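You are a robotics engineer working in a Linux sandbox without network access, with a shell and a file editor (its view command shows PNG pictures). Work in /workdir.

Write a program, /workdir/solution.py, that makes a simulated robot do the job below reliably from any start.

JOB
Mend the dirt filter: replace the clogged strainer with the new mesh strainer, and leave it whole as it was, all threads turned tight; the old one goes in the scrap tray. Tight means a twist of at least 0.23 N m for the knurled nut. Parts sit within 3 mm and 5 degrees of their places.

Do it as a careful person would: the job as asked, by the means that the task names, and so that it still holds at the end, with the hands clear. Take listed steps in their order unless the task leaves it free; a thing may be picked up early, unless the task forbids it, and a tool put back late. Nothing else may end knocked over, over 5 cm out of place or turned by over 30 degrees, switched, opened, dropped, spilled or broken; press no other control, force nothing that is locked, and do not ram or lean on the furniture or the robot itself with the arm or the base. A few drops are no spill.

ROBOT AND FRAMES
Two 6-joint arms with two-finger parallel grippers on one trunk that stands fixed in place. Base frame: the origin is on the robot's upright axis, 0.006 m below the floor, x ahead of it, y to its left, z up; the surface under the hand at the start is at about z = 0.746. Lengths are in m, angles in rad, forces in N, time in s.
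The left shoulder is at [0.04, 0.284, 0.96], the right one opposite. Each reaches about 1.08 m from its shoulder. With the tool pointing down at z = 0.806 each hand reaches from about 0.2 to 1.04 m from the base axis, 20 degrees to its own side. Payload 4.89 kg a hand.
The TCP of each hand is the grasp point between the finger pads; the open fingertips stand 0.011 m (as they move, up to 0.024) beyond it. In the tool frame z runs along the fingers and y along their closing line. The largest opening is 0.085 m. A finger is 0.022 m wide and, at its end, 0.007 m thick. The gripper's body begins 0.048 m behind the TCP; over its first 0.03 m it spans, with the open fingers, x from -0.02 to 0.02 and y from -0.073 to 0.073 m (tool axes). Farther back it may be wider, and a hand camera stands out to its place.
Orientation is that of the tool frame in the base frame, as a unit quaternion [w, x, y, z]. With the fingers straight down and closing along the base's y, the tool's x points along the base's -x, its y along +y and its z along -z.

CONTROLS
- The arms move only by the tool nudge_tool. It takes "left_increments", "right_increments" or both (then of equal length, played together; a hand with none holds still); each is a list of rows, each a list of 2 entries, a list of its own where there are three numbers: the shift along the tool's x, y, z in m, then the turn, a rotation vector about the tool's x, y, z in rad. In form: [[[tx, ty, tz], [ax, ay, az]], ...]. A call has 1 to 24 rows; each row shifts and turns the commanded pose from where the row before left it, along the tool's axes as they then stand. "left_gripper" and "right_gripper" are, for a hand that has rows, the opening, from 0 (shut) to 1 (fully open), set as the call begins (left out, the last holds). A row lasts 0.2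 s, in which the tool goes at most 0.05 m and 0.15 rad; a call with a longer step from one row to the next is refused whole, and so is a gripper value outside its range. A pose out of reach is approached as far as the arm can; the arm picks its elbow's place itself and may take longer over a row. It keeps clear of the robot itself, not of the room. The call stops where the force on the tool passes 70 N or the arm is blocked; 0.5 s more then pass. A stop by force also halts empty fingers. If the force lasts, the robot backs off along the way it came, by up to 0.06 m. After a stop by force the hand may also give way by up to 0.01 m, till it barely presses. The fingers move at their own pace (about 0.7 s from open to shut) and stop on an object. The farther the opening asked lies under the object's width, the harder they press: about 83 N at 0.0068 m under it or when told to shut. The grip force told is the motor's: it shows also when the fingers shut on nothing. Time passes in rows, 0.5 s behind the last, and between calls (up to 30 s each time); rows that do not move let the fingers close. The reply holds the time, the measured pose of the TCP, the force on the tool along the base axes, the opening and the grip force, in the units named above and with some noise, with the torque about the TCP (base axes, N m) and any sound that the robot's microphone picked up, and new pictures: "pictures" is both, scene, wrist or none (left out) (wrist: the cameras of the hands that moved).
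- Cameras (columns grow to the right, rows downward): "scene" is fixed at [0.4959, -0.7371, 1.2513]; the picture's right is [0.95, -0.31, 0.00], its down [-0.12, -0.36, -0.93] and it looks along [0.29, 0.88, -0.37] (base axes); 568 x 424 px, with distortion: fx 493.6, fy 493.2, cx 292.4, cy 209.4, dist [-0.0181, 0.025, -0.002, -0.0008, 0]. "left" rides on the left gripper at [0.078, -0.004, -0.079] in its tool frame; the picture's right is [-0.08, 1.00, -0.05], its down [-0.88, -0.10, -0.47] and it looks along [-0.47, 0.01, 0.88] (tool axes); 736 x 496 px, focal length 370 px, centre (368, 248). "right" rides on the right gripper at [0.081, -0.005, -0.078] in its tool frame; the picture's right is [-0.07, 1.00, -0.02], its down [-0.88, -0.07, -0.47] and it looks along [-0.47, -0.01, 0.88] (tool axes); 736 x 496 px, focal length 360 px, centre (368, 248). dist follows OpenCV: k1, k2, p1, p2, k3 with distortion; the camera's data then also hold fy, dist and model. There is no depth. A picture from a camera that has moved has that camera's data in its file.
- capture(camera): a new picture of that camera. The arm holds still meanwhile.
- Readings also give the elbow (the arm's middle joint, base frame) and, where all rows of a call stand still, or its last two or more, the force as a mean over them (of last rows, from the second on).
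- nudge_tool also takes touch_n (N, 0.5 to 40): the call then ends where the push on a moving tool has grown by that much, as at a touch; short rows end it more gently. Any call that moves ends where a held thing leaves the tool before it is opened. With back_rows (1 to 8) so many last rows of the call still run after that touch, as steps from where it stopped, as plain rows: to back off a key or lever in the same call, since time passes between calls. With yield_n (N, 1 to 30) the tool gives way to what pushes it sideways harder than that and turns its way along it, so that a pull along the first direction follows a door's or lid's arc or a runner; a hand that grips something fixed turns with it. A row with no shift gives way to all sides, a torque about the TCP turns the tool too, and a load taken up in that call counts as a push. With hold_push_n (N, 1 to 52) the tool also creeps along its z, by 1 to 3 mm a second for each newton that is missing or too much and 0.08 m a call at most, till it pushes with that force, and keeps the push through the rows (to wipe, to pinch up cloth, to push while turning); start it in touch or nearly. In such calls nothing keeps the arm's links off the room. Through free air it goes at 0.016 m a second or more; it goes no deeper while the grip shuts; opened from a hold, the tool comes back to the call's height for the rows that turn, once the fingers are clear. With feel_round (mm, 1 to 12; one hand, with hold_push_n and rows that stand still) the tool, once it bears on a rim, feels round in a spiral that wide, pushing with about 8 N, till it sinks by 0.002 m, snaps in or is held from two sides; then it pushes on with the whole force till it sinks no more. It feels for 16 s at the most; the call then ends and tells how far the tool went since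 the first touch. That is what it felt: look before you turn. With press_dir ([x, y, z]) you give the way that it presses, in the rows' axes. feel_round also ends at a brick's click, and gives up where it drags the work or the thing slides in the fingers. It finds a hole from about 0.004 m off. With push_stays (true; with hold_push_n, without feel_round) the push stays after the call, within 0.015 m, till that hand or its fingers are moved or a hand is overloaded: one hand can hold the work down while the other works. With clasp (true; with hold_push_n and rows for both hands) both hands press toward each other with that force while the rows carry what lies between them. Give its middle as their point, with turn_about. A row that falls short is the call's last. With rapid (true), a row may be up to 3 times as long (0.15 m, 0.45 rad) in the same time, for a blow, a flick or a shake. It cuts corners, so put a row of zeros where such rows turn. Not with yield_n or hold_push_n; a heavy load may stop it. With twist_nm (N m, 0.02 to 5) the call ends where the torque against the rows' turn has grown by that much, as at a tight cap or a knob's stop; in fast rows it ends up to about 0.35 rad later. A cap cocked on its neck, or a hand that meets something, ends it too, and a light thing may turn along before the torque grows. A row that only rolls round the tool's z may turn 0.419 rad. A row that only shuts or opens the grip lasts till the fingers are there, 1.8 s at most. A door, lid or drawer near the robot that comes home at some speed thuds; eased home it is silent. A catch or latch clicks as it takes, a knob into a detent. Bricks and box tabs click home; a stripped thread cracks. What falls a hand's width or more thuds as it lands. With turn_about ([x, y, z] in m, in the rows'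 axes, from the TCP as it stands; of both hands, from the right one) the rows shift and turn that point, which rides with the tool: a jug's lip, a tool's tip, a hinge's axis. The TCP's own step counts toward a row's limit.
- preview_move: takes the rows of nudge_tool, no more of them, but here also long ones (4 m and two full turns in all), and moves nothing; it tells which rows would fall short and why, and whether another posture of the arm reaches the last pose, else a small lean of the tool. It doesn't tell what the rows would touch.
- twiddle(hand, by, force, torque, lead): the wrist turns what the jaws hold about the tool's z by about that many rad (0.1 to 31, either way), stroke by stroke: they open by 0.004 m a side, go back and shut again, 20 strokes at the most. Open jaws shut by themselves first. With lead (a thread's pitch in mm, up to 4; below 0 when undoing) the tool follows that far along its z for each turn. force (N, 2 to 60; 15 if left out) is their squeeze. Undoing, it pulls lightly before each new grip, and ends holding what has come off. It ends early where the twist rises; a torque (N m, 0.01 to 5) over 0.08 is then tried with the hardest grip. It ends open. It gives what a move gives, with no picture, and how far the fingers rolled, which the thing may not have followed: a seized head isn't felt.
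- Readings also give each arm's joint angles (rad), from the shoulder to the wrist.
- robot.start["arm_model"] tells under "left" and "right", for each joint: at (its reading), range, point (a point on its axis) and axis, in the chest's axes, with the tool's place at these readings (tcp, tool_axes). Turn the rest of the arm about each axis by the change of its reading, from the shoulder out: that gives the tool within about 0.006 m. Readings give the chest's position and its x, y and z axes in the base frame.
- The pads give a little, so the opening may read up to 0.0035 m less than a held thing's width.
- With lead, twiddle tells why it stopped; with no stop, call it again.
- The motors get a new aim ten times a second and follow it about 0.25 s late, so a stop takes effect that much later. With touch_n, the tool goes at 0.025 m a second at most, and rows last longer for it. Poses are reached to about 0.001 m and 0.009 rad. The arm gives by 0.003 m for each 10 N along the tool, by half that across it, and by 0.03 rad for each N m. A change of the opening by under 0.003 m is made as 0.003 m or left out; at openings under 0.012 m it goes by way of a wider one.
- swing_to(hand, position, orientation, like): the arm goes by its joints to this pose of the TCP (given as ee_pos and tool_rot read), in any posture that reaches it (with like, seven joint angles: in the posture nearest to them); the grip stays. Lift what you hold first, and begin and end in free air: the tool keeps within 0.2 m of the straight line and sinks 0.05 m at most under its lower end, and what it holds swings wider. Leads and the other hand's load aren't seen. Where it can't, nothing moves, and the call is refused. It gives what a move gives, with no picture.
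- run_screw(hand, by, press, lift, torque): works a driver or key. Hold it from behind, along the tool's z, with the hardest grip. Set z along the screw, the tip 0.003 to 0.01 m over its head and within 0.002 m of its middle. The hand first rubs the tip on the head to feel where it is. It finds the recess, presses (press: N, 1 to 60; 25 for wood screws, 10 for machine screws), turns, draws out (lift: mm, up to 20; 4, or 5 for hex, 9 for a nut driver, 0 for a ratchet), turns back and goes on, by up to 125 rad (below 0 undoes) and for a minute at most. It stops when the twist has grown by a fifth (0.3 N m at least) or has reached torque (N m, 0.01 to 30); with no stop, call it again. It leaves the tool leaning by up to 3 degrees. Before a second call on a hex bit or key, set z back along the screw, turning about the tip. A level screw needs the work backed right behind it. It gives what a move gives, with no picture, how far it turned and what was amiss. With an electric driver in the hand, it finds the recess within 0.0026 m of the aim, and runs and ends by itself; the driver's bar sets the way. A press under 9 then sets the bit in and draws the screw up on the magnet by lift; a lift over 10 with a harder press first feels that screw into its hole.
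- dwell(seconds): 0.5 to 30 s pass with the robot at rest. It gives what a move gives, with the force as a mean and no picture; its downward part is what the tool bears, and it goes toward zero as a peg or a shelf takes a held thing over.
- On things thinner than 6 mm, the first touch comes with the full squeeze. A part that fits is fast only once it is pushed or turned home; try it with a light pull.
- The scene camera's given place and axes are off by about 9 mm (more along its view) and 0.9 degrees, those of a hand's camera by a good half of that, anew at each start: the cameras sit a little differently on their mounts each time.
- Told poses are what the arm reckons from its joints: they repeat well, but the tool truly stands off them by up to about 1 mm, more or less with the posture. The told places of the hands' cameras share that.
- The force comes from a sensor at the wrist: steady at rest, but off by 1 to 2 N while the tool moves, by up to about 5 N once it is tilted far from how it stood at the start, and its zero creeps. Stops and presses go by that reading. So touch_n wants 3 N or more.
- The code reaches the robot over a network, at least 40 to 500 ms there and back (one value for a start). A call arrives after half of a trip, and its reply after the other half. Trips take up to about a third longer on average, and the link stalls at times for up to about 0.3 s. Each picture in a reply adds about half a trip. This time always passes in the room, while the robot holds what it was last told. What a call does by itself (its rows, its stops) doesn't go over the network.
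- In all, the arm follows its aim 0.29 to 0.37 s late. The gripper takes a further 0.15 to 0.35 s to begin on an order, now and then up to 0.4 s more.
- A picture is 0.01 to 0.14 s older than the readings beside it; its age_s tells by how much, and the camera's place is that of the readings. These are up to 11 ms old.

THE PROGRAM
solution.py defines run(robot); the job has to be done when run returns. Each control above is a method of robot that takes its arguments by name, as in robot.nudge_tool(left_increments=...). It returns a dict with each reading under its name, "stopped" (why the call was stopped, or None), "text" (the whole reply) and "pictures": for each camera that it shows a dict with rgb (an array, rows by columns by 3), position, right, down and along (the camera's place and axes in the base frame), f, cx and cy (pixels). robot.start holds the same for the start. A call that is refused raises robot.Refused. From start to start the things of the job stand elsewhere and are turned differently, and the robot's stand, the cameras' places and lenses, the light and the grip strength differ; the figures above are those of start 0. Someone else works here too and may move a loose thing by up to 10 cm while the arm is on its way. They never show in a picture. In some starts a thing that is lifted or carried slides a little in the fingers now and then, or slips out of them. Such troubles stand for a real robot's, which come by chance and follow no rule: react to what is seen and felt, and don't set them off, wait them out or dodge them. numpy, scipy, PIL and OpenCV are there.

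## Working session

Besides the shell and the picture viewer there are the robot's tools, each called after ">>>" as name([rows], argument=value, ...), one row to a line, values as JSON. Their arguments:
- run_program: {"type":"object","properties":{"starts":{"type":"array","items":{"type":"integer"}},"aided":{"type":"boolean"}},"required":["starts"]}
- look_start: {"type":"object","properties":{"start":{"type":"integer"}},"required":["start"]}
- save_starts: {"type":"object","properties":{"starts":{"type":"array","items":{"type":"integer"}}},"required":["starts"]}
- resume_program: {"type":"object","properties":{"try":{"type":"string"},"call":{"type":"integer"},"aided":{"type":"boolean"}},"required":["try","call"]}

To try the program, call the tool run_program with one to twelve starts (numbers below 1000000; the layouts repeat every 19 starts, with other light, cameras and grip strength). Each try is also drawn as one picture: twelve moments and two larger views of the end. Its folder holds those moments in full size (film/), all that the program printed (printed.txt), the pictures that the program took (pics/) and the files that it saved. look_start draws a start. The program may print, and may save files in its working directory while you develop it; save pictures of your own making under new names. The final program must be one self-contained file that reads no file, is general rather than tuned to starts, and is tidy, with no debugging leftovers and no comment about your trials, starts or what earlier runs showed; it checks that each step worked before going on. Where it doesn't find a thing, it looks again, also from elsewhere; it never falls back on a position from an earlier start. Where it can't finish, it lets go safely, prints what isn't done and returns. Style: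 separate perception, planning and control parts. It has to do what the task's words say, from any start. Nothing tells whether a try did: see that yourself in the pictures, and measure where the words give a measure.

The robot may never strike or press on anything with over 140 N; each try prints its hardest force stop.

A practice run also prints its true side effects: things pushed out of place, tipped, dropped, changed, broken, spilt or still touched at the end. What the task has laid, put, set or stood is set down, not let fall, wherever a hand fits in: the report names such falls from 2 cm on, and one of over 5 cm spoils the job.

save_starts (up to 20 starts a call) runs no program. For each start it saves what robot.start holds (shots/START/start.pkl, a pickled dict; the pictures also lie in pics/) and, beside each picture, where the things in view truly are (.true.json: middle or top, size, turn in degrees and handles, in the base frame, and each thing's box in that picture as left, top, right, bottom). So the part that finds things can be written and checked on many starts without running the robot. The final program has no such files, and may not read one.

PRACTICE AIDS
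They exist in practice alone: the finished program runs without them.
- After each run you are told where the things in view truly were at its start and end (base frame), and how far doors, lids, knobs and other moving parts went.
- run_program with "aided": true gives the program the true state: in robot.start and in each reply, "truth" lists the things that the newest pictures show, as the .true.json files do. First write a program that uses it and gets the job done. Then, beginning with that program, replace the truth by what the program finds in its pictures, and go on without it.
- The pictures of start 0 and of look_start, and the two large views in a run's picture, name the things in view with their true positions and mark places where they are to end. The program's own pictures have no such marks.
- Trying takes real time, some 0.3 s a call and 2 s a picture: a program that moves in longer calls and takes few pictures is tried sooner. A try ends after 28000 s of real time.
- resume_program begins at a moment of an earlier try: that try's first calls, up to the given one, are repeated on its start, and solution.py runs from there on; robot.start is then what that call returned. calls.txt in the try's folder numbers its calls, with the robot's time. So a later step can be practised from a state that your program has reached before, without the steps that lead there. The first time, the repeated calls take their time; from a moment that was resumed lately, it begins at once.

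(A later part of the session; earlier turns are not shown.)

```bash
cd /workdir/dev && cat kin.py p3_plan.py
```

```text
# ======================================================================================
# Planning
# ======================================================================================

class Kinematics:
    """Reach and wrist roll of one arm, from the link lengths in its model."""

    ROLL_LIMIT = 2.95

    def __init__(self, start, side):
        model = start["arm_model"][side]
        origin, axes = np.array(start["chest position"]), np.array(start["chest axes"])
        joints = origin + np.array(model["point"]) @ axes
        tcp = origin + np.array(model["tcp"]) @ axes
        along = np.array(model["tool_axes"][2]) @ axes
        across = np.array(model["axis"][1]) @ axes
        self.base = joints[0]
        self.span = sum(np.linalg.norm(np.cross(joints[b] - joints[a], across))
                        for a, b in ((1, 3), (3, 4)))
        self.hand = (tcp - joints[5]) @ along
        wrist = tcp - self.hand * along
        self.neck = np.linalg.norm(wrist - joints[5])
        self.offset = (wrist - self.base) @ across

    def heading(self, point):
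        """Heading of the arm's plane with the wrist over this point."""
        x, y = point[:2] - self.base[:2]
        return np.arctan2(y, x) - np.arcsin(np.clip(self.offset / np.hypot(x, y), -1, 1))

    def posture(self, pos, along):
        """The tool's axes at zero roll, the wrist's place and the place of the forearm's end."""
        wrist = pos - self.hand * along
        across = level(self.heading(wrist) + np.pi / 2)
        out = unit(np.cross(along, across))
        neutral = np.column_stack([-out, np.cross(out, along), along])
        return neutral, wrist, wrist - self.offset * across - self.neck * out

    def roll(self, pos, rot):
        local = self.posture(pos, rot[:, 2])[0].T @ rot[:, 0]
        return np.arctan2(local[1], local[0])

    def slack(self, pos, rot):
        """How much farther the arm could stretch."""
        return self.span - np.linalg.norm(self.posture(pos, rot[:, 2])[2] - self.base)

    def reaches(self, pos, rot, spare=0.008):
        return spare < self.slack(pos, rot) < 0.55 and abs(self.roll(pos, rot)) < self.ROLL_LIMIT

    def between(self, start, goal, count):
        """Poses along a straight line that roll the wrist the way its joint allows."""
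        rolls = self.roll(*start), self.roll(*goal)
        poses = []
        for t in np.linspace(0, 1, count + 1):
            pos = (1 - t) * start[0] + t * goal[0]
            along = unit((1 - t) * start[1][:, 2] + t * goal[1][:, 2])
            poses.append((pos, self.posture(pos, along)[0] @ turn(UP * np.interp(t, (0, 1), rolls))))
        return poses

    def steps(self, start, goal, step):
        """Such poses, at most step metres apart and turning by no more than a row may."""
        count = max(1, int(np.ceil(np.linalg.norm(goal[0] - start[0]) / step)),
                    int(abs(self.roll(*goal) - self.roll(*start)) / 0.2))
        while count < 300:
            poses = self.between(start, goal, count)
            if max(np.linalg.norm(rotvec(a[1].T @ b[1])) for a, b in zip(poses, poses[1:])) < 0.13:
                return poses
            count += 1 + count // 8
        raise Trouble("the wrist cannot turn that way")


def hand_spheres(gap):
    """The hand as spheres (x, y, z, radius) in the tool's axes."""
    tip, inner = fingertip(gap), gap / 2
    finger = np.array([(0.007, inner + 0.004, tip - 0.004, 0.004), (0.002, inner + 0.008, tip - 0.009, 0.006),
                       (0.004, inner + 0.009, tip - 0.023, 0.009), (0.005, inner + 0.016, tip - 0.05, 0.016),
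                       (0.003, 0.04 + gap / 5, -0.052, 0.018), (0, 0.02, -0.078, 0.027)])
    body = [(0, 0, -0.11, 0.042), (0, 0, -0.155, 0.045), (0, 0, -0.2, 0.048), (0, 0, -0.25, 0.06),
            (0.087, 0, -0.09, 0.035), (0.055, 0, -0.11, 0.02), (-0.05, 0, -0.11, 0.027)]
    return np.vstack([finger * [x, y, 1, 1] for x, y in product((-1, 1), repeat=2)] + [body])


def carrying(hold, place, like):
    """The tool pose, turned as little as may be from like, that brings a held part to a place."""
    rot = Rotation.align_vectors([place.axis], [like @ hold.axis])[0].as_matrix() @ like
    return place.middle - rot @ hold.middle, rot


@dataclass(frozen=True)
class Grasp:
    """A tool pose, the width that the jaws meet there, their opening on the way, and the part's place."""

    pos: np.ndarray
    rot: np.ndarray
    width: float
    gap: float
    place: Place

    @property
    def hold(self):
        return self.place.in_tool(self.pos, self.rot)


class Planner:
    """Chooses poses, spots and ways for one arm among the things on the table."""

    YAWS = sorted(np.radians(np.arange(-180, 180, 15)), key=abs)
    LEANS = np.linspace(-1.05, 0.6, 12)
    # How high above a part's foot the pads bear on it, and the fingertips end.
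    GRIPS = {"nut": (0.01, 0.0035), "ring": (0.008, 0.003), "bowl": (0.068, 0.055), "insert": (0.017, 0.0115)}
    INSERT_DISC = 0.0075, 0.001

    def __init__(self, kin, world):
        self.kin, self.world = kin, world
        self.yaw = kin.heading(world.foot)

    def spheres(self, pos, rot, *gaps):
        """Middles and radii of the spheres that make up wrist and hand, at any of these openings."""
        hand = np.vstack([hand_spheres(gap) for gap in gaps])
        _, wrist, forearm = self.kin.posture(pos, rot[:, 2])
        neck = forearm + self.kin.offset * level(self.kin.heading(wrist) + np.pi / 2)
        return np.vstack([pos + hand[:, :3] @ rot.T, neck, forearm]), np.append(hand[:, 3], [0.065, 0.065])

    def clearance(self, pos, rot, gap, blocks):
        """The least room between hand and things. The fingertips may come close to flat ground."""
        centres, radii = self.spheres(pos, rot, gap)
        heights, tips = centres[:, 2] - self.world.floor, radii < 0.01

        def above(height):
            room = heights - radii - height
            return np.where(tips & (room > 0.001), room + 0.02, room)

        return min([above(0).min()] + [
            np.maximum(np.hypot(np.maximum(b.away(centres), 0), np.maximum(heights - b.height, 0)) - radii,
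                       above(b.height) if b.height < 0.012 else -1).min() for b in blocks])

    def route(self, start, goal, gaps):
        """Poses from one to another, over whatever is in the way. A load is kept low."""
        blocks, load, laden = self.world.blocks(), self.world.load(), bool(self.world.held)
        count = 1 + int(np.linalg.norm((goal[0] - start[0])[:2]) / (0.02 if laden else 0.035)
                        + abs(self.kin.roll(*goal) - self.kin.roll(*start)) / 0.28
                        + np.linalg.norm(goal[1][:, 2] - start[1][:, 2]) / 0.14)
        poses, heights = self.kin.between(start, goal, count), []
        for pos, rot in poses:
            centres, radii = self.spheres(pos, rot, *gaps)
            centres, radii = np.vstack([centres, pos + load @ rot.T]), np.append(radii, np.zeros(len(load)))
            under = np.full(len(radii), 0.0 if laden else 0.1)
            for block in blocks:
                under = np.where(block.away(centres) < radii + 0.027, np.maximum(under, block.height), under)
            rise = (self.world.floor + under + 0.012 + 1.2 * radii - centres[:, 2]).max()
            heights.append(pos[2] + (rise if laden else max(rise, 0)))
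        heights = np.minimum(np.maximum.accumulate(heights), np.maximum.accumulate(heights[::-1])[::-1])
        way = [(at_height(start[0], max(heights[0], start[0][2])), start[1])]
        for (a, a_rot), (b, b_rot), low, high in zip(poses, poses[1:], heights, heights[1:]):
            if high > max(low, way[-1][0][2]) + 0.02:
                way.append((at_height(a, high - 0.005), a_rot))
            if low > high + 0.02:
                way.append((at_height(b, low - 0.005), b_rot))
            way.append((at_height(b, high), b_rot))
        return [pose if self.kin.reaches(*pose, 0.002) else within_reach(self.kin, *pose) for pose in way]

    def outlook(self, target, height, yaw=0.0, back=0.0):
        """A pose in reach whose camera sees the target, from about this high and this far back."""
        yaw = self.yaw + yaw
        pos = at_height(target - back * level(yaw), self.world.floor + height)
        return within_reach(self.kin, pos, pointing_down(yaw))

    def grasp_at(self, name, place, rot, spare=0.018):
        """The grasp of a part with the tool turned so, the fingertips clear of what the part rests on."""
        shape, scale, along = self.world.shape(name), self.world.scale, rot[:, 2]
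        width = shape.width
        if name == "insert" and -along @ place.axis < 0.99:
            width, (pads, tips) = 2 * shape.radius, np.multiply(self.INSERT_DISC, scale)
        elif name in self.GRIPS:
            pads, tips = np.multiply(self.GRIPS[name], scale)
        else:  # A strainer is held so that the palm stays clear of the rod.
            tips = (ROD_TOP - SEAT[name]) * scale - PALM + 0.005 - fingertip(width)
            pads = tips + 0.008
        contact = pads - shape.half
        if shape.half > shape.radius and along @ place.axis > 0.1:
            contact = 0.015 - shape.half
        end = place.middle + contact * place.axis + (pads - tips) * along
        short = place.middle[2] - shape.depth(place.axis) + 0.002 - (end[2] - 0.011 * abs(rot[2, 0]))
        pos = end - fingertip(width) * along + max(short, 0) * UP
        return Grasp(pos, rot, width, min(width + spare, JAW_MAX), place)

    def grasps(self, name, place, leans=(0.0,)):
        """Grasps of a loose part that are clear and in reach, the roomiest and straightest first."""
        shape, blocks = self.world.shape(name), self.world.blocks(without=name)
        if abs(place.axis[2]) > 0.995:
            places, yaws = [place], [self.yaw + yaw for yaw in self.YAWS]
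        else:
            places = [place] + [Place(place.middle, -place.axis)] * shape.reversible
            askew = [yaw for yaw in self.YAWS if abs(np.sin(yaw)) * np.hypot(*place.axis[:2]) < 0.27]
            yaws = np.arctan2(place.axis[1], place.axis[0]) + np.array(askew)
        rated = []
        for way_up, lean, yaw, spare in product(places, leans, yaws, (0.018, 0.008)):
            grasp = self.grasp_at(name, way_up, pointing_down(yaw, lean), spare)
            skew = abs(grasp.rot[:, 1] @ place.axis)
            if skew < 15 * spare and all(self.kin.reaches(grasp.pos + lift * UP, grasp.rot) for lift in (0, 0.11)):
                room = self.clearance(grasp.pos, grasp.rot, grasp.gap, blocks)
                cost = 0.02 * abs(lean) + 0.1 * skew - 0.002 * np.cos(yaw - self.yaw) - 0.4 * spare - min(room, 0.012)
                if room > 0.0005:
                    rated.append((cost, grasp))
        return [grasp for _, grasp in sorted(rated, key=lambda pair: pair[0])]

    def resting_lean(self, name, hold):
        """The hand's lean that stands a held part up, or else lays it down, and the part's tilt then."""
        shape, leans = self.world.shape(name), np.linspace(self.LEANS[0], self.LEANS[-1], 331)
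        tilts = np.arccos(-np.column_stack([np.sin(leans), np.cos(leans)]) @ unit(hold.axis[::2]) * (1 - 1e-12))
        rights_itself = tilts.min() < (0.1 if shape.half > shape.radius else 0.6)
        best = tilts.argmin() if rights_itself else np.abs(tilts - np.pi / 2).argmin()
        return leans[best], tilts[best]

    def righting_grasps(self, name, place):
        """Grasps of a loose part with the tilt that each can leave it at, the most upright first."""
        rated = [(grasp, *self.resting_lean(name, grasp.hold)) for grasp in self.grasps(name, place, self.LEANS)]
        rated.sort(key=lambda item: round(item[2] + abs(item[0].hold.axis[1]) + 0.3 * max(abs(item[1]) - 0.8, 0), 1))
        return [(grasp, tilt) for grasp, _, tilt in rated]

    def resting_poses(self, name, hold, spot, rot):
        """Clear poses in reach, turned from rot about the upright, that rest the held part on a spot."""
        shape, blocks = self.world.shape(name), self.world.blocks(without=name)
        gap = 2 * shape.radius + 0.018
        for yaw in self.YAWS:
            turned = turn(UP * yaw) @ rot
            pos = spot + shape.depth(turned @ hold.axis) * UP - turned @ hold.middle
            tips = pos[2] + fingertip(shape.width) * turned[2, 2] - 0.011 * abs(turned[2, 0])
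            pos = pos + max(spot[2] + 0.002 - tips, 0) * UP
            if (all(self.kin.reaches(pos + lift * UP, turned, 0.012) for lift in (0, 0.11))
                    and self.clearance(pos, turned, gap, blocks) > 0.005):
                yield pos, turned

    def free_spots(self, name, near):
        """Spots on the table with room round them, close to a point and well within reach, the best first."""
        world, cells = self.world, self.world.grid.points
        room = np.min([block.away(cells) for block in world.blocks(without=name)], 0) - world.shape(name).radius
        edge = world.grid.inset(ndimage.binary_fill_holes(world.table | (room < 0.02)))
        stretch = np.linalg.norm((cells - self.kin.base)[..., :2], axis=-1) - self.kin.span
        cost = (np.linalg.norm((cells - near)[..., :2], axis=-1) + 3 * np.maximum(0.06 - room, 0)
                + np.maximum(0.15 - edge, 0) + 1.5 * np.maximum(stretch + 0.02, 0)
                + np.maximum(0.04 - world.grid.inset(world.vacant), 0))
        cost[(room < 0.035) | (edge < 0.06) | ~world.table] = np.inf
        for _ in range(25):
            best = np.unravel_index(cost.argmin(), cost.shape)
            if np.isfinite(cost[best]):
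                yield cells[best]
                cost[np.linalg.norm(cells - cells[best], axis=-1) < 0.05] = np.inf

    def parking_pose(self, name, hold, pos, rot):
        """A pose near this one that stands the held part on the table, or lays it ready to be stood up; or None."""
        lean, tilt = self.resting_lean(name, hold)
        rot = pointing_down(np.arctan2(-rot[0, 1], rot[1, 1]), lean)
        for spot in self.free_spots(name, pos):
            for pose in self.resting_poses(name, hold, spot, rot):
                if tilt < 1 or any(later < 1 for _, later in self.righting_grasps(name, hold.from_tool(*pose))):
                    return pose
        return None

    def tray_pose(self, name, hold, pos, rot):
        """A pose that stands the held part in the tray, or else lays it there; or None."""
        tray, lean = self.world.tray, self.resting_lean(name, hold)[0]
        rot = pointing_down(np.arctan2(-rot[0, 1], rot[1, 1]), lean)
        spots = tray.foot + TRAY_FLOOR * UP + np.outer([0, 0.012], unit(at_height(self.kin.base - tray.foot, 0)))
        return next((pose for spot in spots for pose in self.resting_poses(name, hold, spot, rot)), None)

    def in_range(self, points):
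        """Which points the hand may get to at all."""
        away = np.linalg.norm((points - self.kin.base)[..., :2], axis=-1)
        return (away < self.kin.span + 0.22) & (points[..., 0] > self.kin.base[0] + 0.22)


def within_reach(kin, pos, rot):
    """The pose, or one drawn back toward the arm's base and leaning out, that the arm can take."""
    for _ in range(60):
        outward = unit(at_height(pos - kin.base, 0))
        if kin.slack(pos, rot) < 0.015:
            pos = pos - 0.01 * outward
            if rot[2, 2] < -0.9:
                rot = turn(0.025 * np.cross(outward, UP)) @ rot
        elif np.linalg.norm((pos - kin.base)[:2]) < 0.36:
            pos = pos + 0.01 * outward
        elif abs(kin.roll(pos, rot)) > kin.ROLL_LIMIT - 0.05:
            rot = rot @ turn(-0.1 * np.sign(kin.roll(pos, rot)) * UP)
    return pos, rot
```

```bash
cd /workdir/dev && cat p4_control.py && sed -n 1,330p p5_job.py
```

```text
# ======================================================================================
# Control
# ======================================================================================

class Slipped(Trouble):
    """The held part has left the fingers."""


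class Arm:
    """Moves one arm to absolute poses, keeping track of the pose it was last told."""

    GIVE, PLAY = 0.0003, 0.0012
    TURN_GIVE, TURN_PLAY = 0.03, 0.008
    STILL = (np.zeros(3), np.zeros(3))

    def __init__(self, robot, side):
        self.robot, self.side = robot, side
        self.kin = Kinematics(robot.start, side)
        self._read(robot.start)
        self.aim, self.aim_rot = self.pos, self.rot

    def _read(self, reply):
        def get(name):
            return reply.get(f"{self.side}_{name}")

        self.pos = np.array(get("ee_pos"), float)
        self.rot = Rotation.from_quat(np.roll(get("tool_rot"), -1)).as_matrix()
        self.force = np.array(get("mean force") or get("force"), float)
        self.torque = np.array(get("torque"), float)
        self.gap, self.squeeze = get("finger_gap"), get("grip_force")

    def _send(self, rows, gap=None, **options):
        """Play rows of (shift, turn). Tells whether a touch or twist ended them early."""
        options[f"{self.side}_increments"] = [[shift.tolist(), spin.tolist()] for shift, spin in rows]
        if gap is not None:
            options[f"{self.side}_gripper"] = float(np.clip(gap / JAW_MAX, 0, 1))
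        reply = self.robot.nudge_tool(**options)
        self._read(reply)
        for shift, spin in rows:
            self.aim = self.aim + self.aim_rot @ shift
            self.aim_rot = self.aim_rot @ turn(spin)
        stopped = reply["stopped"] or ""
        short = "out of reach" in reply["text"]
        if short or "now the measured one" in stopped:
            self.aim, self.aim_rot = self.pos, self.rot
        elif stopped:
            way = unit(self.aim_rot @ rows[-1][0])
            self.aim = self.aim + way * ((self.pos - self.aim) @ way)
        DBG(quiet=" off %s %s" % (((self.aim - self.pos) * 1000).round(1), (rotvec(self.aim_rot @ self.rot.T) * 1000).round()))
        self._bound_aim()
        if "left the tool" in stopped:
            raise Slipped("the part slipped out of the fingers")
        if short or "passed its limit" in stopped or "blocked" in stopped:
            raise Trouble(f"the {self.side} arm did not get to its aim")
        return bool(stopped)

    def _bound_aim(self):
        """Keep the reckoned aim within the joints' play of where the hand would be without load."""
        pos, rot = self.pos - self.GIVE * self.force, turn(-self.TURN_GIVE * self.torque) @ self.rot
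        self.aim = pos + np.clip(self.aim - pos, -self.PLAY, self.PLAY)
        self.aim_rot = turn(np.clip(rotvec(self.aim_rot @ rot.T), -self.TURN_PLAY, self.TURN_PLAY)) @ rot

    def follow(self, poses, step=0.04, gap=None, **options):
        """Pass through poses, by at most step metres a row. Tells whether a touch or twist ended the move."""
        way = [(self.aim, self.aim_rot)]
        for pose in poses:
            way += self.kin.steps(way[-1], pose, step)[1:]
        for first in range(1, len(way), 24):
            part = [(self.aim, self.aim_rot)] + way[first:first + 24]
            rows = [(a_rot.T @ (b - a), rotvec(a_rot.T @ b_rot)) for (a, a_rot), (b, b_rot) in zip(part, part[1:])]
            if self._send(rows, gap, **options):
                return True
        return False

    def move(self, pos, rot=None, **options):
        return self.follow([(pos, self.aim_rot if rot is None else rot)], **options)

    def travel(self, way, step, gap=None):
        """Rise to the first pose of a way, and only then set the jaws and go on."""
        if way[0][0][2] > self.aim[2] + 0.001:
            self.move(*way[0], step=step)
        self.follow(way[1:], step, gap)

    def to_height(self, z, **options):
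        return self.move(at_height(self.aim, z), **options)

    def move_exactly(self, pos, rot, step=0.02):
        """Go to a pose and work off what the joints' friction leaves sideways."""
        self.move(pos, rot, step=step)
        for _ in range(3):
            miss = at_height(pos - self.pos, 0)
            if np.linalg.norm(miss) < 0.0005:
                break
            self.move(self.aim + 0.6 * miss)

    def screw(self, centre, angle, pitch, rate=0.125, **options):
        """Turn clockwise round an upright axis, sinking with a thread. Tells whether a twist ended the turn."""
        angles = np.linspace(0, angle, int(np.ceil(abs(angle) / rate)) + 1)[1:]
        return self.follow([(centre + turn(-UP * a) @ (self.aim - centre) - UP * pitch * a / (2 * np.pi),
                             turn(-UP * a) @ self.aim_rot) for a in angles], **options)

    def roll_to(self, roll):
        """Roll the wrist alone."""
        angle = roll - self.roll_now()
        count = int(abs(angle) / 0.4) + 1
        self._send([(np.zeros(3), UP * angle / count)] * count)

    def feel_height(self, guess):
        """Lower the fingertips on to a surface at about this height. Gives its true height."""
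        self.to_height(guess + fingertip(self.gap) + 0.014)
        if not self.to_height(guess + fingertip(self.gap) - 0.014, step=0.0012, touch_n=4):
            raise Trouble("the fingers felt nothing where the pictures show a surface")
        return self.pos[2] - fingertip(self.gap)

    def feel_down(self, force, width):
        """Bear down and feel round in a spiral till the load sinks."""
        self._send([self.STILL] * 3, hold_push_n=force, feel_round=width, press_dir=(-self.aim_rot[2]).tolist())

    def view(self, mount, **known):
        self.rest()
        picture = self.robot.capture(camera=self.side)["pictures"][self.side]
        return View(picture, mount, self.pos, self.rot, self.gap, **known)

    def roll_now(self):
        return self.kin.roll(self.aim, self.aim_rot)

    def jaws(self, gap):
        self._send([self.STILL], gap)

    def rest(self):
        """Stand still for a steady reading."""
        self._send([self.STILL] * 2)


# ======================================================================================
# The job
# ======================================================================================

PITCH, THREAD = 0.0015, 0.007
STROKE = 2.8
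TIGHT_AIM, TIGHT_ENOUGH = 0.6, 0.4
TRIES = 8


class Lost(Trouble):
    """A thing is nowhere to be seen, or cannot be got at."""


class Eyes:
    """Takes the hand camera to where it sees things, and keeps the world up to date."""

    def __init__(self, robot, arm, other):
        self.arm, self.mount = arm, Mount()
        views = [View(robot.start["pictures"][a.side], Mount(), a.pos, a.rot, a.gap) for a in (arm, other)]
        other.move(other.kin.base + [0.36, 0.16, 0.2], pointing_down(0.5))
        top, views = self.circle_nut(self.spot_filter(views))
        nut = SHAPES["nut"]
        scale = fit_place(nut, Place(top - nut.half * UP, UP), views[3:], (UP,), sized=True)[2]
        self.world = World(top - (SEAT["nut"] + 2 * nut.half) * scale * UP, scale)
        self.world.plate = find_plate(views, self.world.foot, scale)
        self.planner, self.nut_top = Planner(arm.kin, self.world), top[2]
        DBG("scale", scale)
        views += self.look_over(self.world.foot)
        self.world.survey(views)
        self.search("new strainer", self.world.foot, views[-3:] + views[3:8])

    def spot_filter(self, views):
        """The nut's top, roughly, from the first pictures and as many more as it takes."""
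        height = max(self.arm.pos[2], self.arm.kin.base[2] + 0.15)
        for x, y in ((0.55, -0.08), (0.68, -0.02), (0.6, -0.2), (0.5, 0.05), (0.72, -0.15), (0.55, 0.2), (0.6, -0.4)):
            self.arm.move(*within_reach(self.arm.kin, np.array([x, y, height]), pointing_down()), gap=JAW_MAX)
            views.append(self.arm.view(self.mount))
            top = find_nut_top(views)
            if top is not None:
                return top
        raise Lost("the filter is not to be seen")

    def circle_nut(self, top):
        """Look at the nut from all round and touch it, to learn just where it is and how the camera sits."""
        arm, heading, views = self.arm, self.arm.kin.heading(top), []
        for yaw, lean, sway, height in ((0, 0.35, 0, 0.09), (0, 0.1, 0.35, 0.06), (0, 0.1, -0.35, 0.06),
                                        (-2.6, 0, 0, 0.035), (-1.3, 0, 0, 0.035), (1.3, 0, 0, 0.035),
                                        (2.6, 0, 0, 0.035), (0, 0, 0, 0.1), (0, 0, 0, 0.025)):
            rot = turn(level(heading) * sway) @ pointing_down(heading + yaw, lean)
            arm.move(*within_reach(arm.kin, top + height * UP, rot))
            views.append(arm.view(self.mount))
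            if len(views) in (3, 9):
                top, miss = calibrate(self.mount, views, top)
        DBG("calib", top, miss, self.mount.error * 1000)
        if miss > 1.5:
            raise Lost("the views of the nut do not agree")
        arm.move(top + 0.04 * UP, gap=0.014)
        top, miss = calibrate(self.mount, views, at_height(top, arm.feel_height(top[2])), felt=True)
        DBG("calib", top, miss, list(self.mount.error.round(6)))
        return top, [view.anew() for view in views]

    def view(self):
        return self.arm.view(self.mount, table=self.world.grid.points[self.world.vacant])

    def past_load(self, view):
        """The view without what the held part hides."""
        return view.without(view.pos + self.world.load() @ view.rot.T) if self.world.held else view

    def go_over(self, pos, rot, gap=JAW_MAX):
        """Go to a pose, or as little above it as what stands about allows. An empty hand takes this opening."""
        arm, laden = self.arm, bool(self.world.held)
        way = self.planner.route((arm.aim, arm.aim_rot), (pos, rot), [arm.gap] + [gap] * (not laden))
        arm.travel(way, *((0.025, None) if laden else (0.04, gap)))

    def look_from(self, pose):
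        self.go_over(*pose)
        return self.past_load(self.view())

    def look_over(self, point):
        """Three views from high up, which between them show the table all round a point."""
        across = level(self.planner.yaw + np.pi / 2)
        return [self.look_from(self.planner.outlook(point + side * across, 0.32, back=back))
                for side, back in ((0.13, 0.06), (0, 0.17), (-0.12, 0.0))]

    def look_closely(self, name, point):
        """Look for a part round a point, from near by and from three sides."""
        height = max(0.13, point[2] - self.world.floor + 0.06)
        views = [self.look_from(self.planner.outlook(point, height, yaw, 0.025)) for yaw in (2.1, -2.1, 0)]
        sighting = self.world.find(name, views, lambda points: level_distance(points, point) < 0.06)
        DBG("closer", sighting.form, sighting.place, sighting.sure, check=(name, sighting.place))
        return sighting

    def search_stations(self, near):
        """Where to look for a thing: twice near a point, then all over the table."""
        ring = [self.world.foot + 0.3 * level(self.planner.yaw + a) for a in np.radians([180, -120, -60, 0, 60, 120])]
        return [near, near] + sorted(ring, key=lambda point: np.linalg.norm(point - near))

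    def search(self, name, near, views=None):
        """Find a loose part whose place is not known."""
        world, best, tried = self.world, Sighting(), []

        def region(points):
            return self.planner.in_range(points) & np.all([level_distance(points, spot) > 0.03 for spot in tried], 0)

        world.lift(name)
        for station in self.search_stations(near):
            views = views or self.look_over(station)
            world.survey(views)
            rough, views = world.find(name, views, region), None
            DBG("search", rough.form, rough.place, rough.sure, check=(name, rough.place))
            if rough.sure > 0.2:
                tried.append(rough.place.middle)
                best = surest([best, self.look_closely(name, rough.place.middle)])
            if best.sure > FAIRLY_SURE:
                break
        if best.sure < AS_EXPECTED:
            raise Lost(f"the {name} is not to be found")
        world.note(name, best)
        if not world.knows("ring"):
            self.locate("ring", best.place.middle)

    def look_again(self, name):
        """See just how a loose part lies now."""
        near = self.world.loose[name].middle
        sighting = self.look_closely(name, near)
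        if sighting.sure > FAIRLY_SURE and sighting.form == self.world.forms(name)[0]:
            self.world.note(name, sighting)
        else:
            self.search(name, near)

    def locate(self, name, near):
        """Find a part that has got away, on the rod or off it."""
        if self.height_on_rod(name) is None:
            self.search(name, near)
        else:
            self.world.stack.append(name)
        if not self.world.knows("ring"):
            self.locate("ring", near)

    def height_on_rod(self, name, views=None):
        """How far above its seat the part is on the rod, or None if it is not there."""
        world = self.world
        over = at_height(world.foot, world.rod_top + 0.045)
        views = views or [self.look_from((over, pointing_down(self.planner.yaw + yaw))) for yaw in (-2.4, 0)]
        sighting = world.find_on_rod(name, views)
        DBG("on rod", sighting.form, (sighting.place.middle - world.seat(name, sighting.form).middle)[2] * 1000, sighting.sure, check=(name, sighting.place))
        if sighting.sure < (AS_EXPECTED if name in world.stack else FAIRLY_SURE):
            return None
        world.ring_on_bowl &= sighting.form != "bowl"
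        return sighting.place.middle[2] - world.seat(name).middle[2]

    def check_table(self):
        """Look over the table, and find again whatever is no longer where it was."""
        world = self.world
        view = self.look_from(self.planner.outlook(world.foot, 0.32, back=0.13))
        gone = world.gone(view)
        if gone: DBG("gone", gone)
        if "tray" in gone or not world.tray:
            self.find_tray()
        world.survey([view])
        for name in set(gone) & set(world.loose):
            self.search(name, world.loose[name].middle)

    def find_tray(self):
        world = self.world
        near, world.tray = world.tray.foot if world.tray else world.foot, None
        views = []
        for station in self.search_stations(near):
            views += self.look_over(station)
            world.survey(views)
            if world.tray:
                return
        raise Lost("the scrap tray is not to be found")


class Hands:
    """Picks parts up, carries them and sets them down."""

    def __init__(self, arm, eyes):
        self.arm, self.eyes, self.world, self.planner = arm, eyes, eyes.world, eyes.planner
        self.seen_hold = None

    def load_place(self):
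        return self.world.hold.from_tool(self.arm.pos, self.arm.rot)

    def feel_table(self):
        """Touch the table, for its exact height and so the filter's size."""
        world = self.world
        spot = next(self.planner.free_spots("bowl", world.foot), None)
        if spot is None:
            raise Lost("there is no free room on the table")
        self.eyes.go_over(spot, pointing_down(self.planner.yaw), 0.014)
        floor = self.arm.feel_height(spot[2])
        world.set_floor(floor, (self.eyes.nut_top - floor) / (SEAT["nut"] + 2 * SHAPES["nut"].half))
        DBG("table", floor, spot[2], world.scale, world.tray, world.leaflet)

    def feel_lift(self, name, guess=0.0):
        """Touch the top of a part on the rod. Gives its height above its seat."""
        top = self.world.seat(name).middle + (self.world.shape(name).half + guess) * UP
        self.eyes.go_over(top + 0.04 * UP, pointing_down(self.planner.yaw), 0.028 if "strainer" in name else 0.016)
        lift = guess + self.arm.feel_height(top[2]) - top[2]
        self.arm.to_height(self.arm.pos[2] + 0.01)
        DBG("felt", name, lift * 1000)
        return lift

    def note_hold(self, name, place, width, shifts):
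        """Check the width of what the fingers grip, and see how it sits in them."""
        arm, world, shape, view = self.arm, self.world, self.world.shape(name), self.eyes.view()
        if abs(arm.gap - width) > 0.0035 or arm.squeeze < 8:
            DBG("missed", name, arm.gap, arm.squeeze)
            world.lift(name)
            raise Trouble(f"the fingers missed the {name}")
        place = Place(place.middle, unit(place.axis - arm.rot[:, 1] * (place.axis @ arm.rot[:, 1])))
        fitted, share, _ = fit_place(shape, place, [view], shifts, reaches=(6, 3, 2))
        hold = (fitted if share > AS_EXPECTED else place).in_tool(arm.pos, arm.rot)
        world.held, world.hold = name, Place(hold.middle * [1, 0, 1], hold.axis)
        world.lift(name)
        self.seen_hold = find_in_hand(shape, view, hold)[0]
        DBG("hold", name, hold.middle * 1000, round(share, 2), "seen", (self.seen_hold.middle - hold.middle) * 1000, self.seen_hold.axis[0] - hold.axis[0], arm.gap, arm.squeeze, check=(name, self.load_place()))

    def check_hold(self):
        """See whether the held part has slid or turned in the fingers, and allow for it. Gives the view."""
        world, view = self.world, self.eyes.view()
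        if self.arm.squeeze < 3:
            raise Slipped(f"the {world.held} is no longer in the fingers")
        seen, share = find_in_hand(world.shape(world.held), view, self.seen_hold)
        shift, tilt = (seen.middle - self.seen_hold.middle) * [1, 0, 1], seen.axis - self.seen_hold.axis
        pixels = view.project(self.load_place().middle + np.outer([0, 1], view.rot @ shift))
        change = max(np.linalg.norm(pixels[1] - pixels[0]) / 1.5, np.linalg.norm(shift) / 0.002,
                     np.linalg.norm(tilt) / 0.02)
        if share > AS_EXPECTED and change > 1:
            world.hold, self.seen_hold = Place(world.hold.middle + shift, unit(world.hold.axis + tilt)), seen
        DBG("SLID" if self.seen_hold is seen else "in hand", world.held, shift * 1000, np.degrees(np.linalg.norm(tilt)), share, check=(world.held, self.load_place()))
        return self.eyes.past_load(view)

    def take_from_rod(self, name, rot, lift=0.0):
        """Grip a part that is on the rod, this far above its seat."""
        grasp = self.planner.grasp_at(name, Place(self.world.seat(name).middle + lift * UP, UP), rot)
        self.eyes.go_over(grasp.pos + 0.03 * UP, rot, grasp.gap)
        if self.arm.move(grasp.pos, rot, step=0.005, touch_n=6):
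            raise Trouble(f"the hand met something on its way to the {name}")
        self.close_on(name, grasp)

    def close_on(self, name, grasp):
        self.arm.move_exactly(grasp.pos, grasp.rot)
        self.arm.jaws(grasp.width - 0.005)
        self.note_hold(name, grasp.place, grasp.width, (X, Y))

    def rock(self):
        """Raise the held part a little and rock it, so that the part under it lets go."""
        arm = self.arm
        pos, rot, pivot = arm.aim + 0.005 * UP, arm.aim_rot, self.load_place().middle + 0.005 * UP
        for angle in (0, 0.04, -0.04, 0.05, -0.05, 0):
            tip = turn(rot[:, 0] * angle)
            arm.move(pivot + tip @ (pos - pivot), tip @ rot)

    def draw_off(self):
        """Lift the held part straight off the rod."""
        foot = self.load_place().middle[2] - self.world.shape(self.world.held).half
        self.arm.to_height(self.arm.pos[2] + max(self.world.rod_top + 0.007 - foot, 0), step=0.012)

    def draw_off_alone(self):
        """Lift the held part off the rod, and see that the one under it stays behind."""
        arm, world, start = self.arm, self.world, self.arm.aim[2]
        for _ in range(4):
            self.rock()
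            self.draw_off()
            lift = self.eyes.height_on_rod(world.stack[-1], [self.check_hold()])
            if lift is not None and lift < 0.015:
                return
            arm.to_height(start, step=0.005, touch_n=5)
        raise Trouble(f"the {world.stack[-1]} clings to the {world.held}")

    def pick_up(self, name, grasp):
        """Grip a loose part, watching on the way down that it is still there."""
        arm, world, shape = self.arm, self.world, self.world.shape(name)
        self.eyes.go_over(grasp.pos + 0.05 * UP, grasp.rot, grasp.gap)
        for above in (0.045, 0, 0):
            views = world.unhidden([self.eyes.view()], grasp.place.middle, name)
            place, sure = find_shifted(shape, views, grasp.place)
            DBG("approach", name, sure, check=(name, place))
            grasp = replace(grasp, pos=grasp.pos + place.middle - grasp.place.middle, place=place)
            if sure < AS_EXPECTED or arm.move(grasp.pos + above * UP, grasp.rot, step=0.005, touch_n=5):
                self.eyes.search(name, world.loose[name].middle)
                raise Trouble(f"the {name} was not as it had been seen")
            world.loose[name] = place
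        self.close_on(name, grasp)

    def let_go(self):
        self.arm.jaws(self.arm.gap + 0.006)
        self.arm.jaws(self.arm.gap + 0.01)
        self.world.held = None

    def set_down(self, choose_pose):
        """Carry the held part to the pose that a planner's method chooses, lower it till it rests and let go."""
        arm, world, name = self.arm, self.world, self.world.held
        for leeway in (0.006, 0.009, 0.014):
            pose = choose_pose(name, world.hold, arm.aim, arm.aim_rot)
            if pose is None:
                break
            goal = world.hold.from_tool(*pose)
            self.eyes.go_over(*pose)
            if not world.gone(self.check_hold()) or leeway > 0.01:
                pos, rot = carrying(world.hold, goal, pose[1])
                arm.move(at_height(pos, max(arm.aim[2], pos[2] + 0.008)), rot)
                if not arm.move(pos + 0.006 * UP, step=0.005, touch_n=4):
                    arm.to_height(world.floor, step=0.002, touch_n=4)
                DBG("set down", name, (arm.pos - pos) * 1000, goal)
                if arm.pos[2] < pos[2] + leeway:
                    world.loose[name] = Place(at_height(self.load_place().middle, goal.middle[2]), goal.axis)
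                    self.let_go()
                    arm.to_height(arm.aim[2] + 0.03, step=0.015)
                    return
            self.eyes.check_table()
        raise Trouble(f"there is no room to set the {name} down")

    def park(self):
        self.set_down(self.planner.parking_pose)

    def put_on_rod(self, lift=0.0, slack=0.0015, like=None):
        """Thread the held part on the rod and push it down to this far above its seat."""
        arm, world, name = self.arm, self.world, self.world.held
        home = world.seat(name).middle[2] + lift

        def pose(z):
            return carrying(world.hold, Place(at_height(world.foot, z), UP), arm.aim_rot if like is None else like)
```

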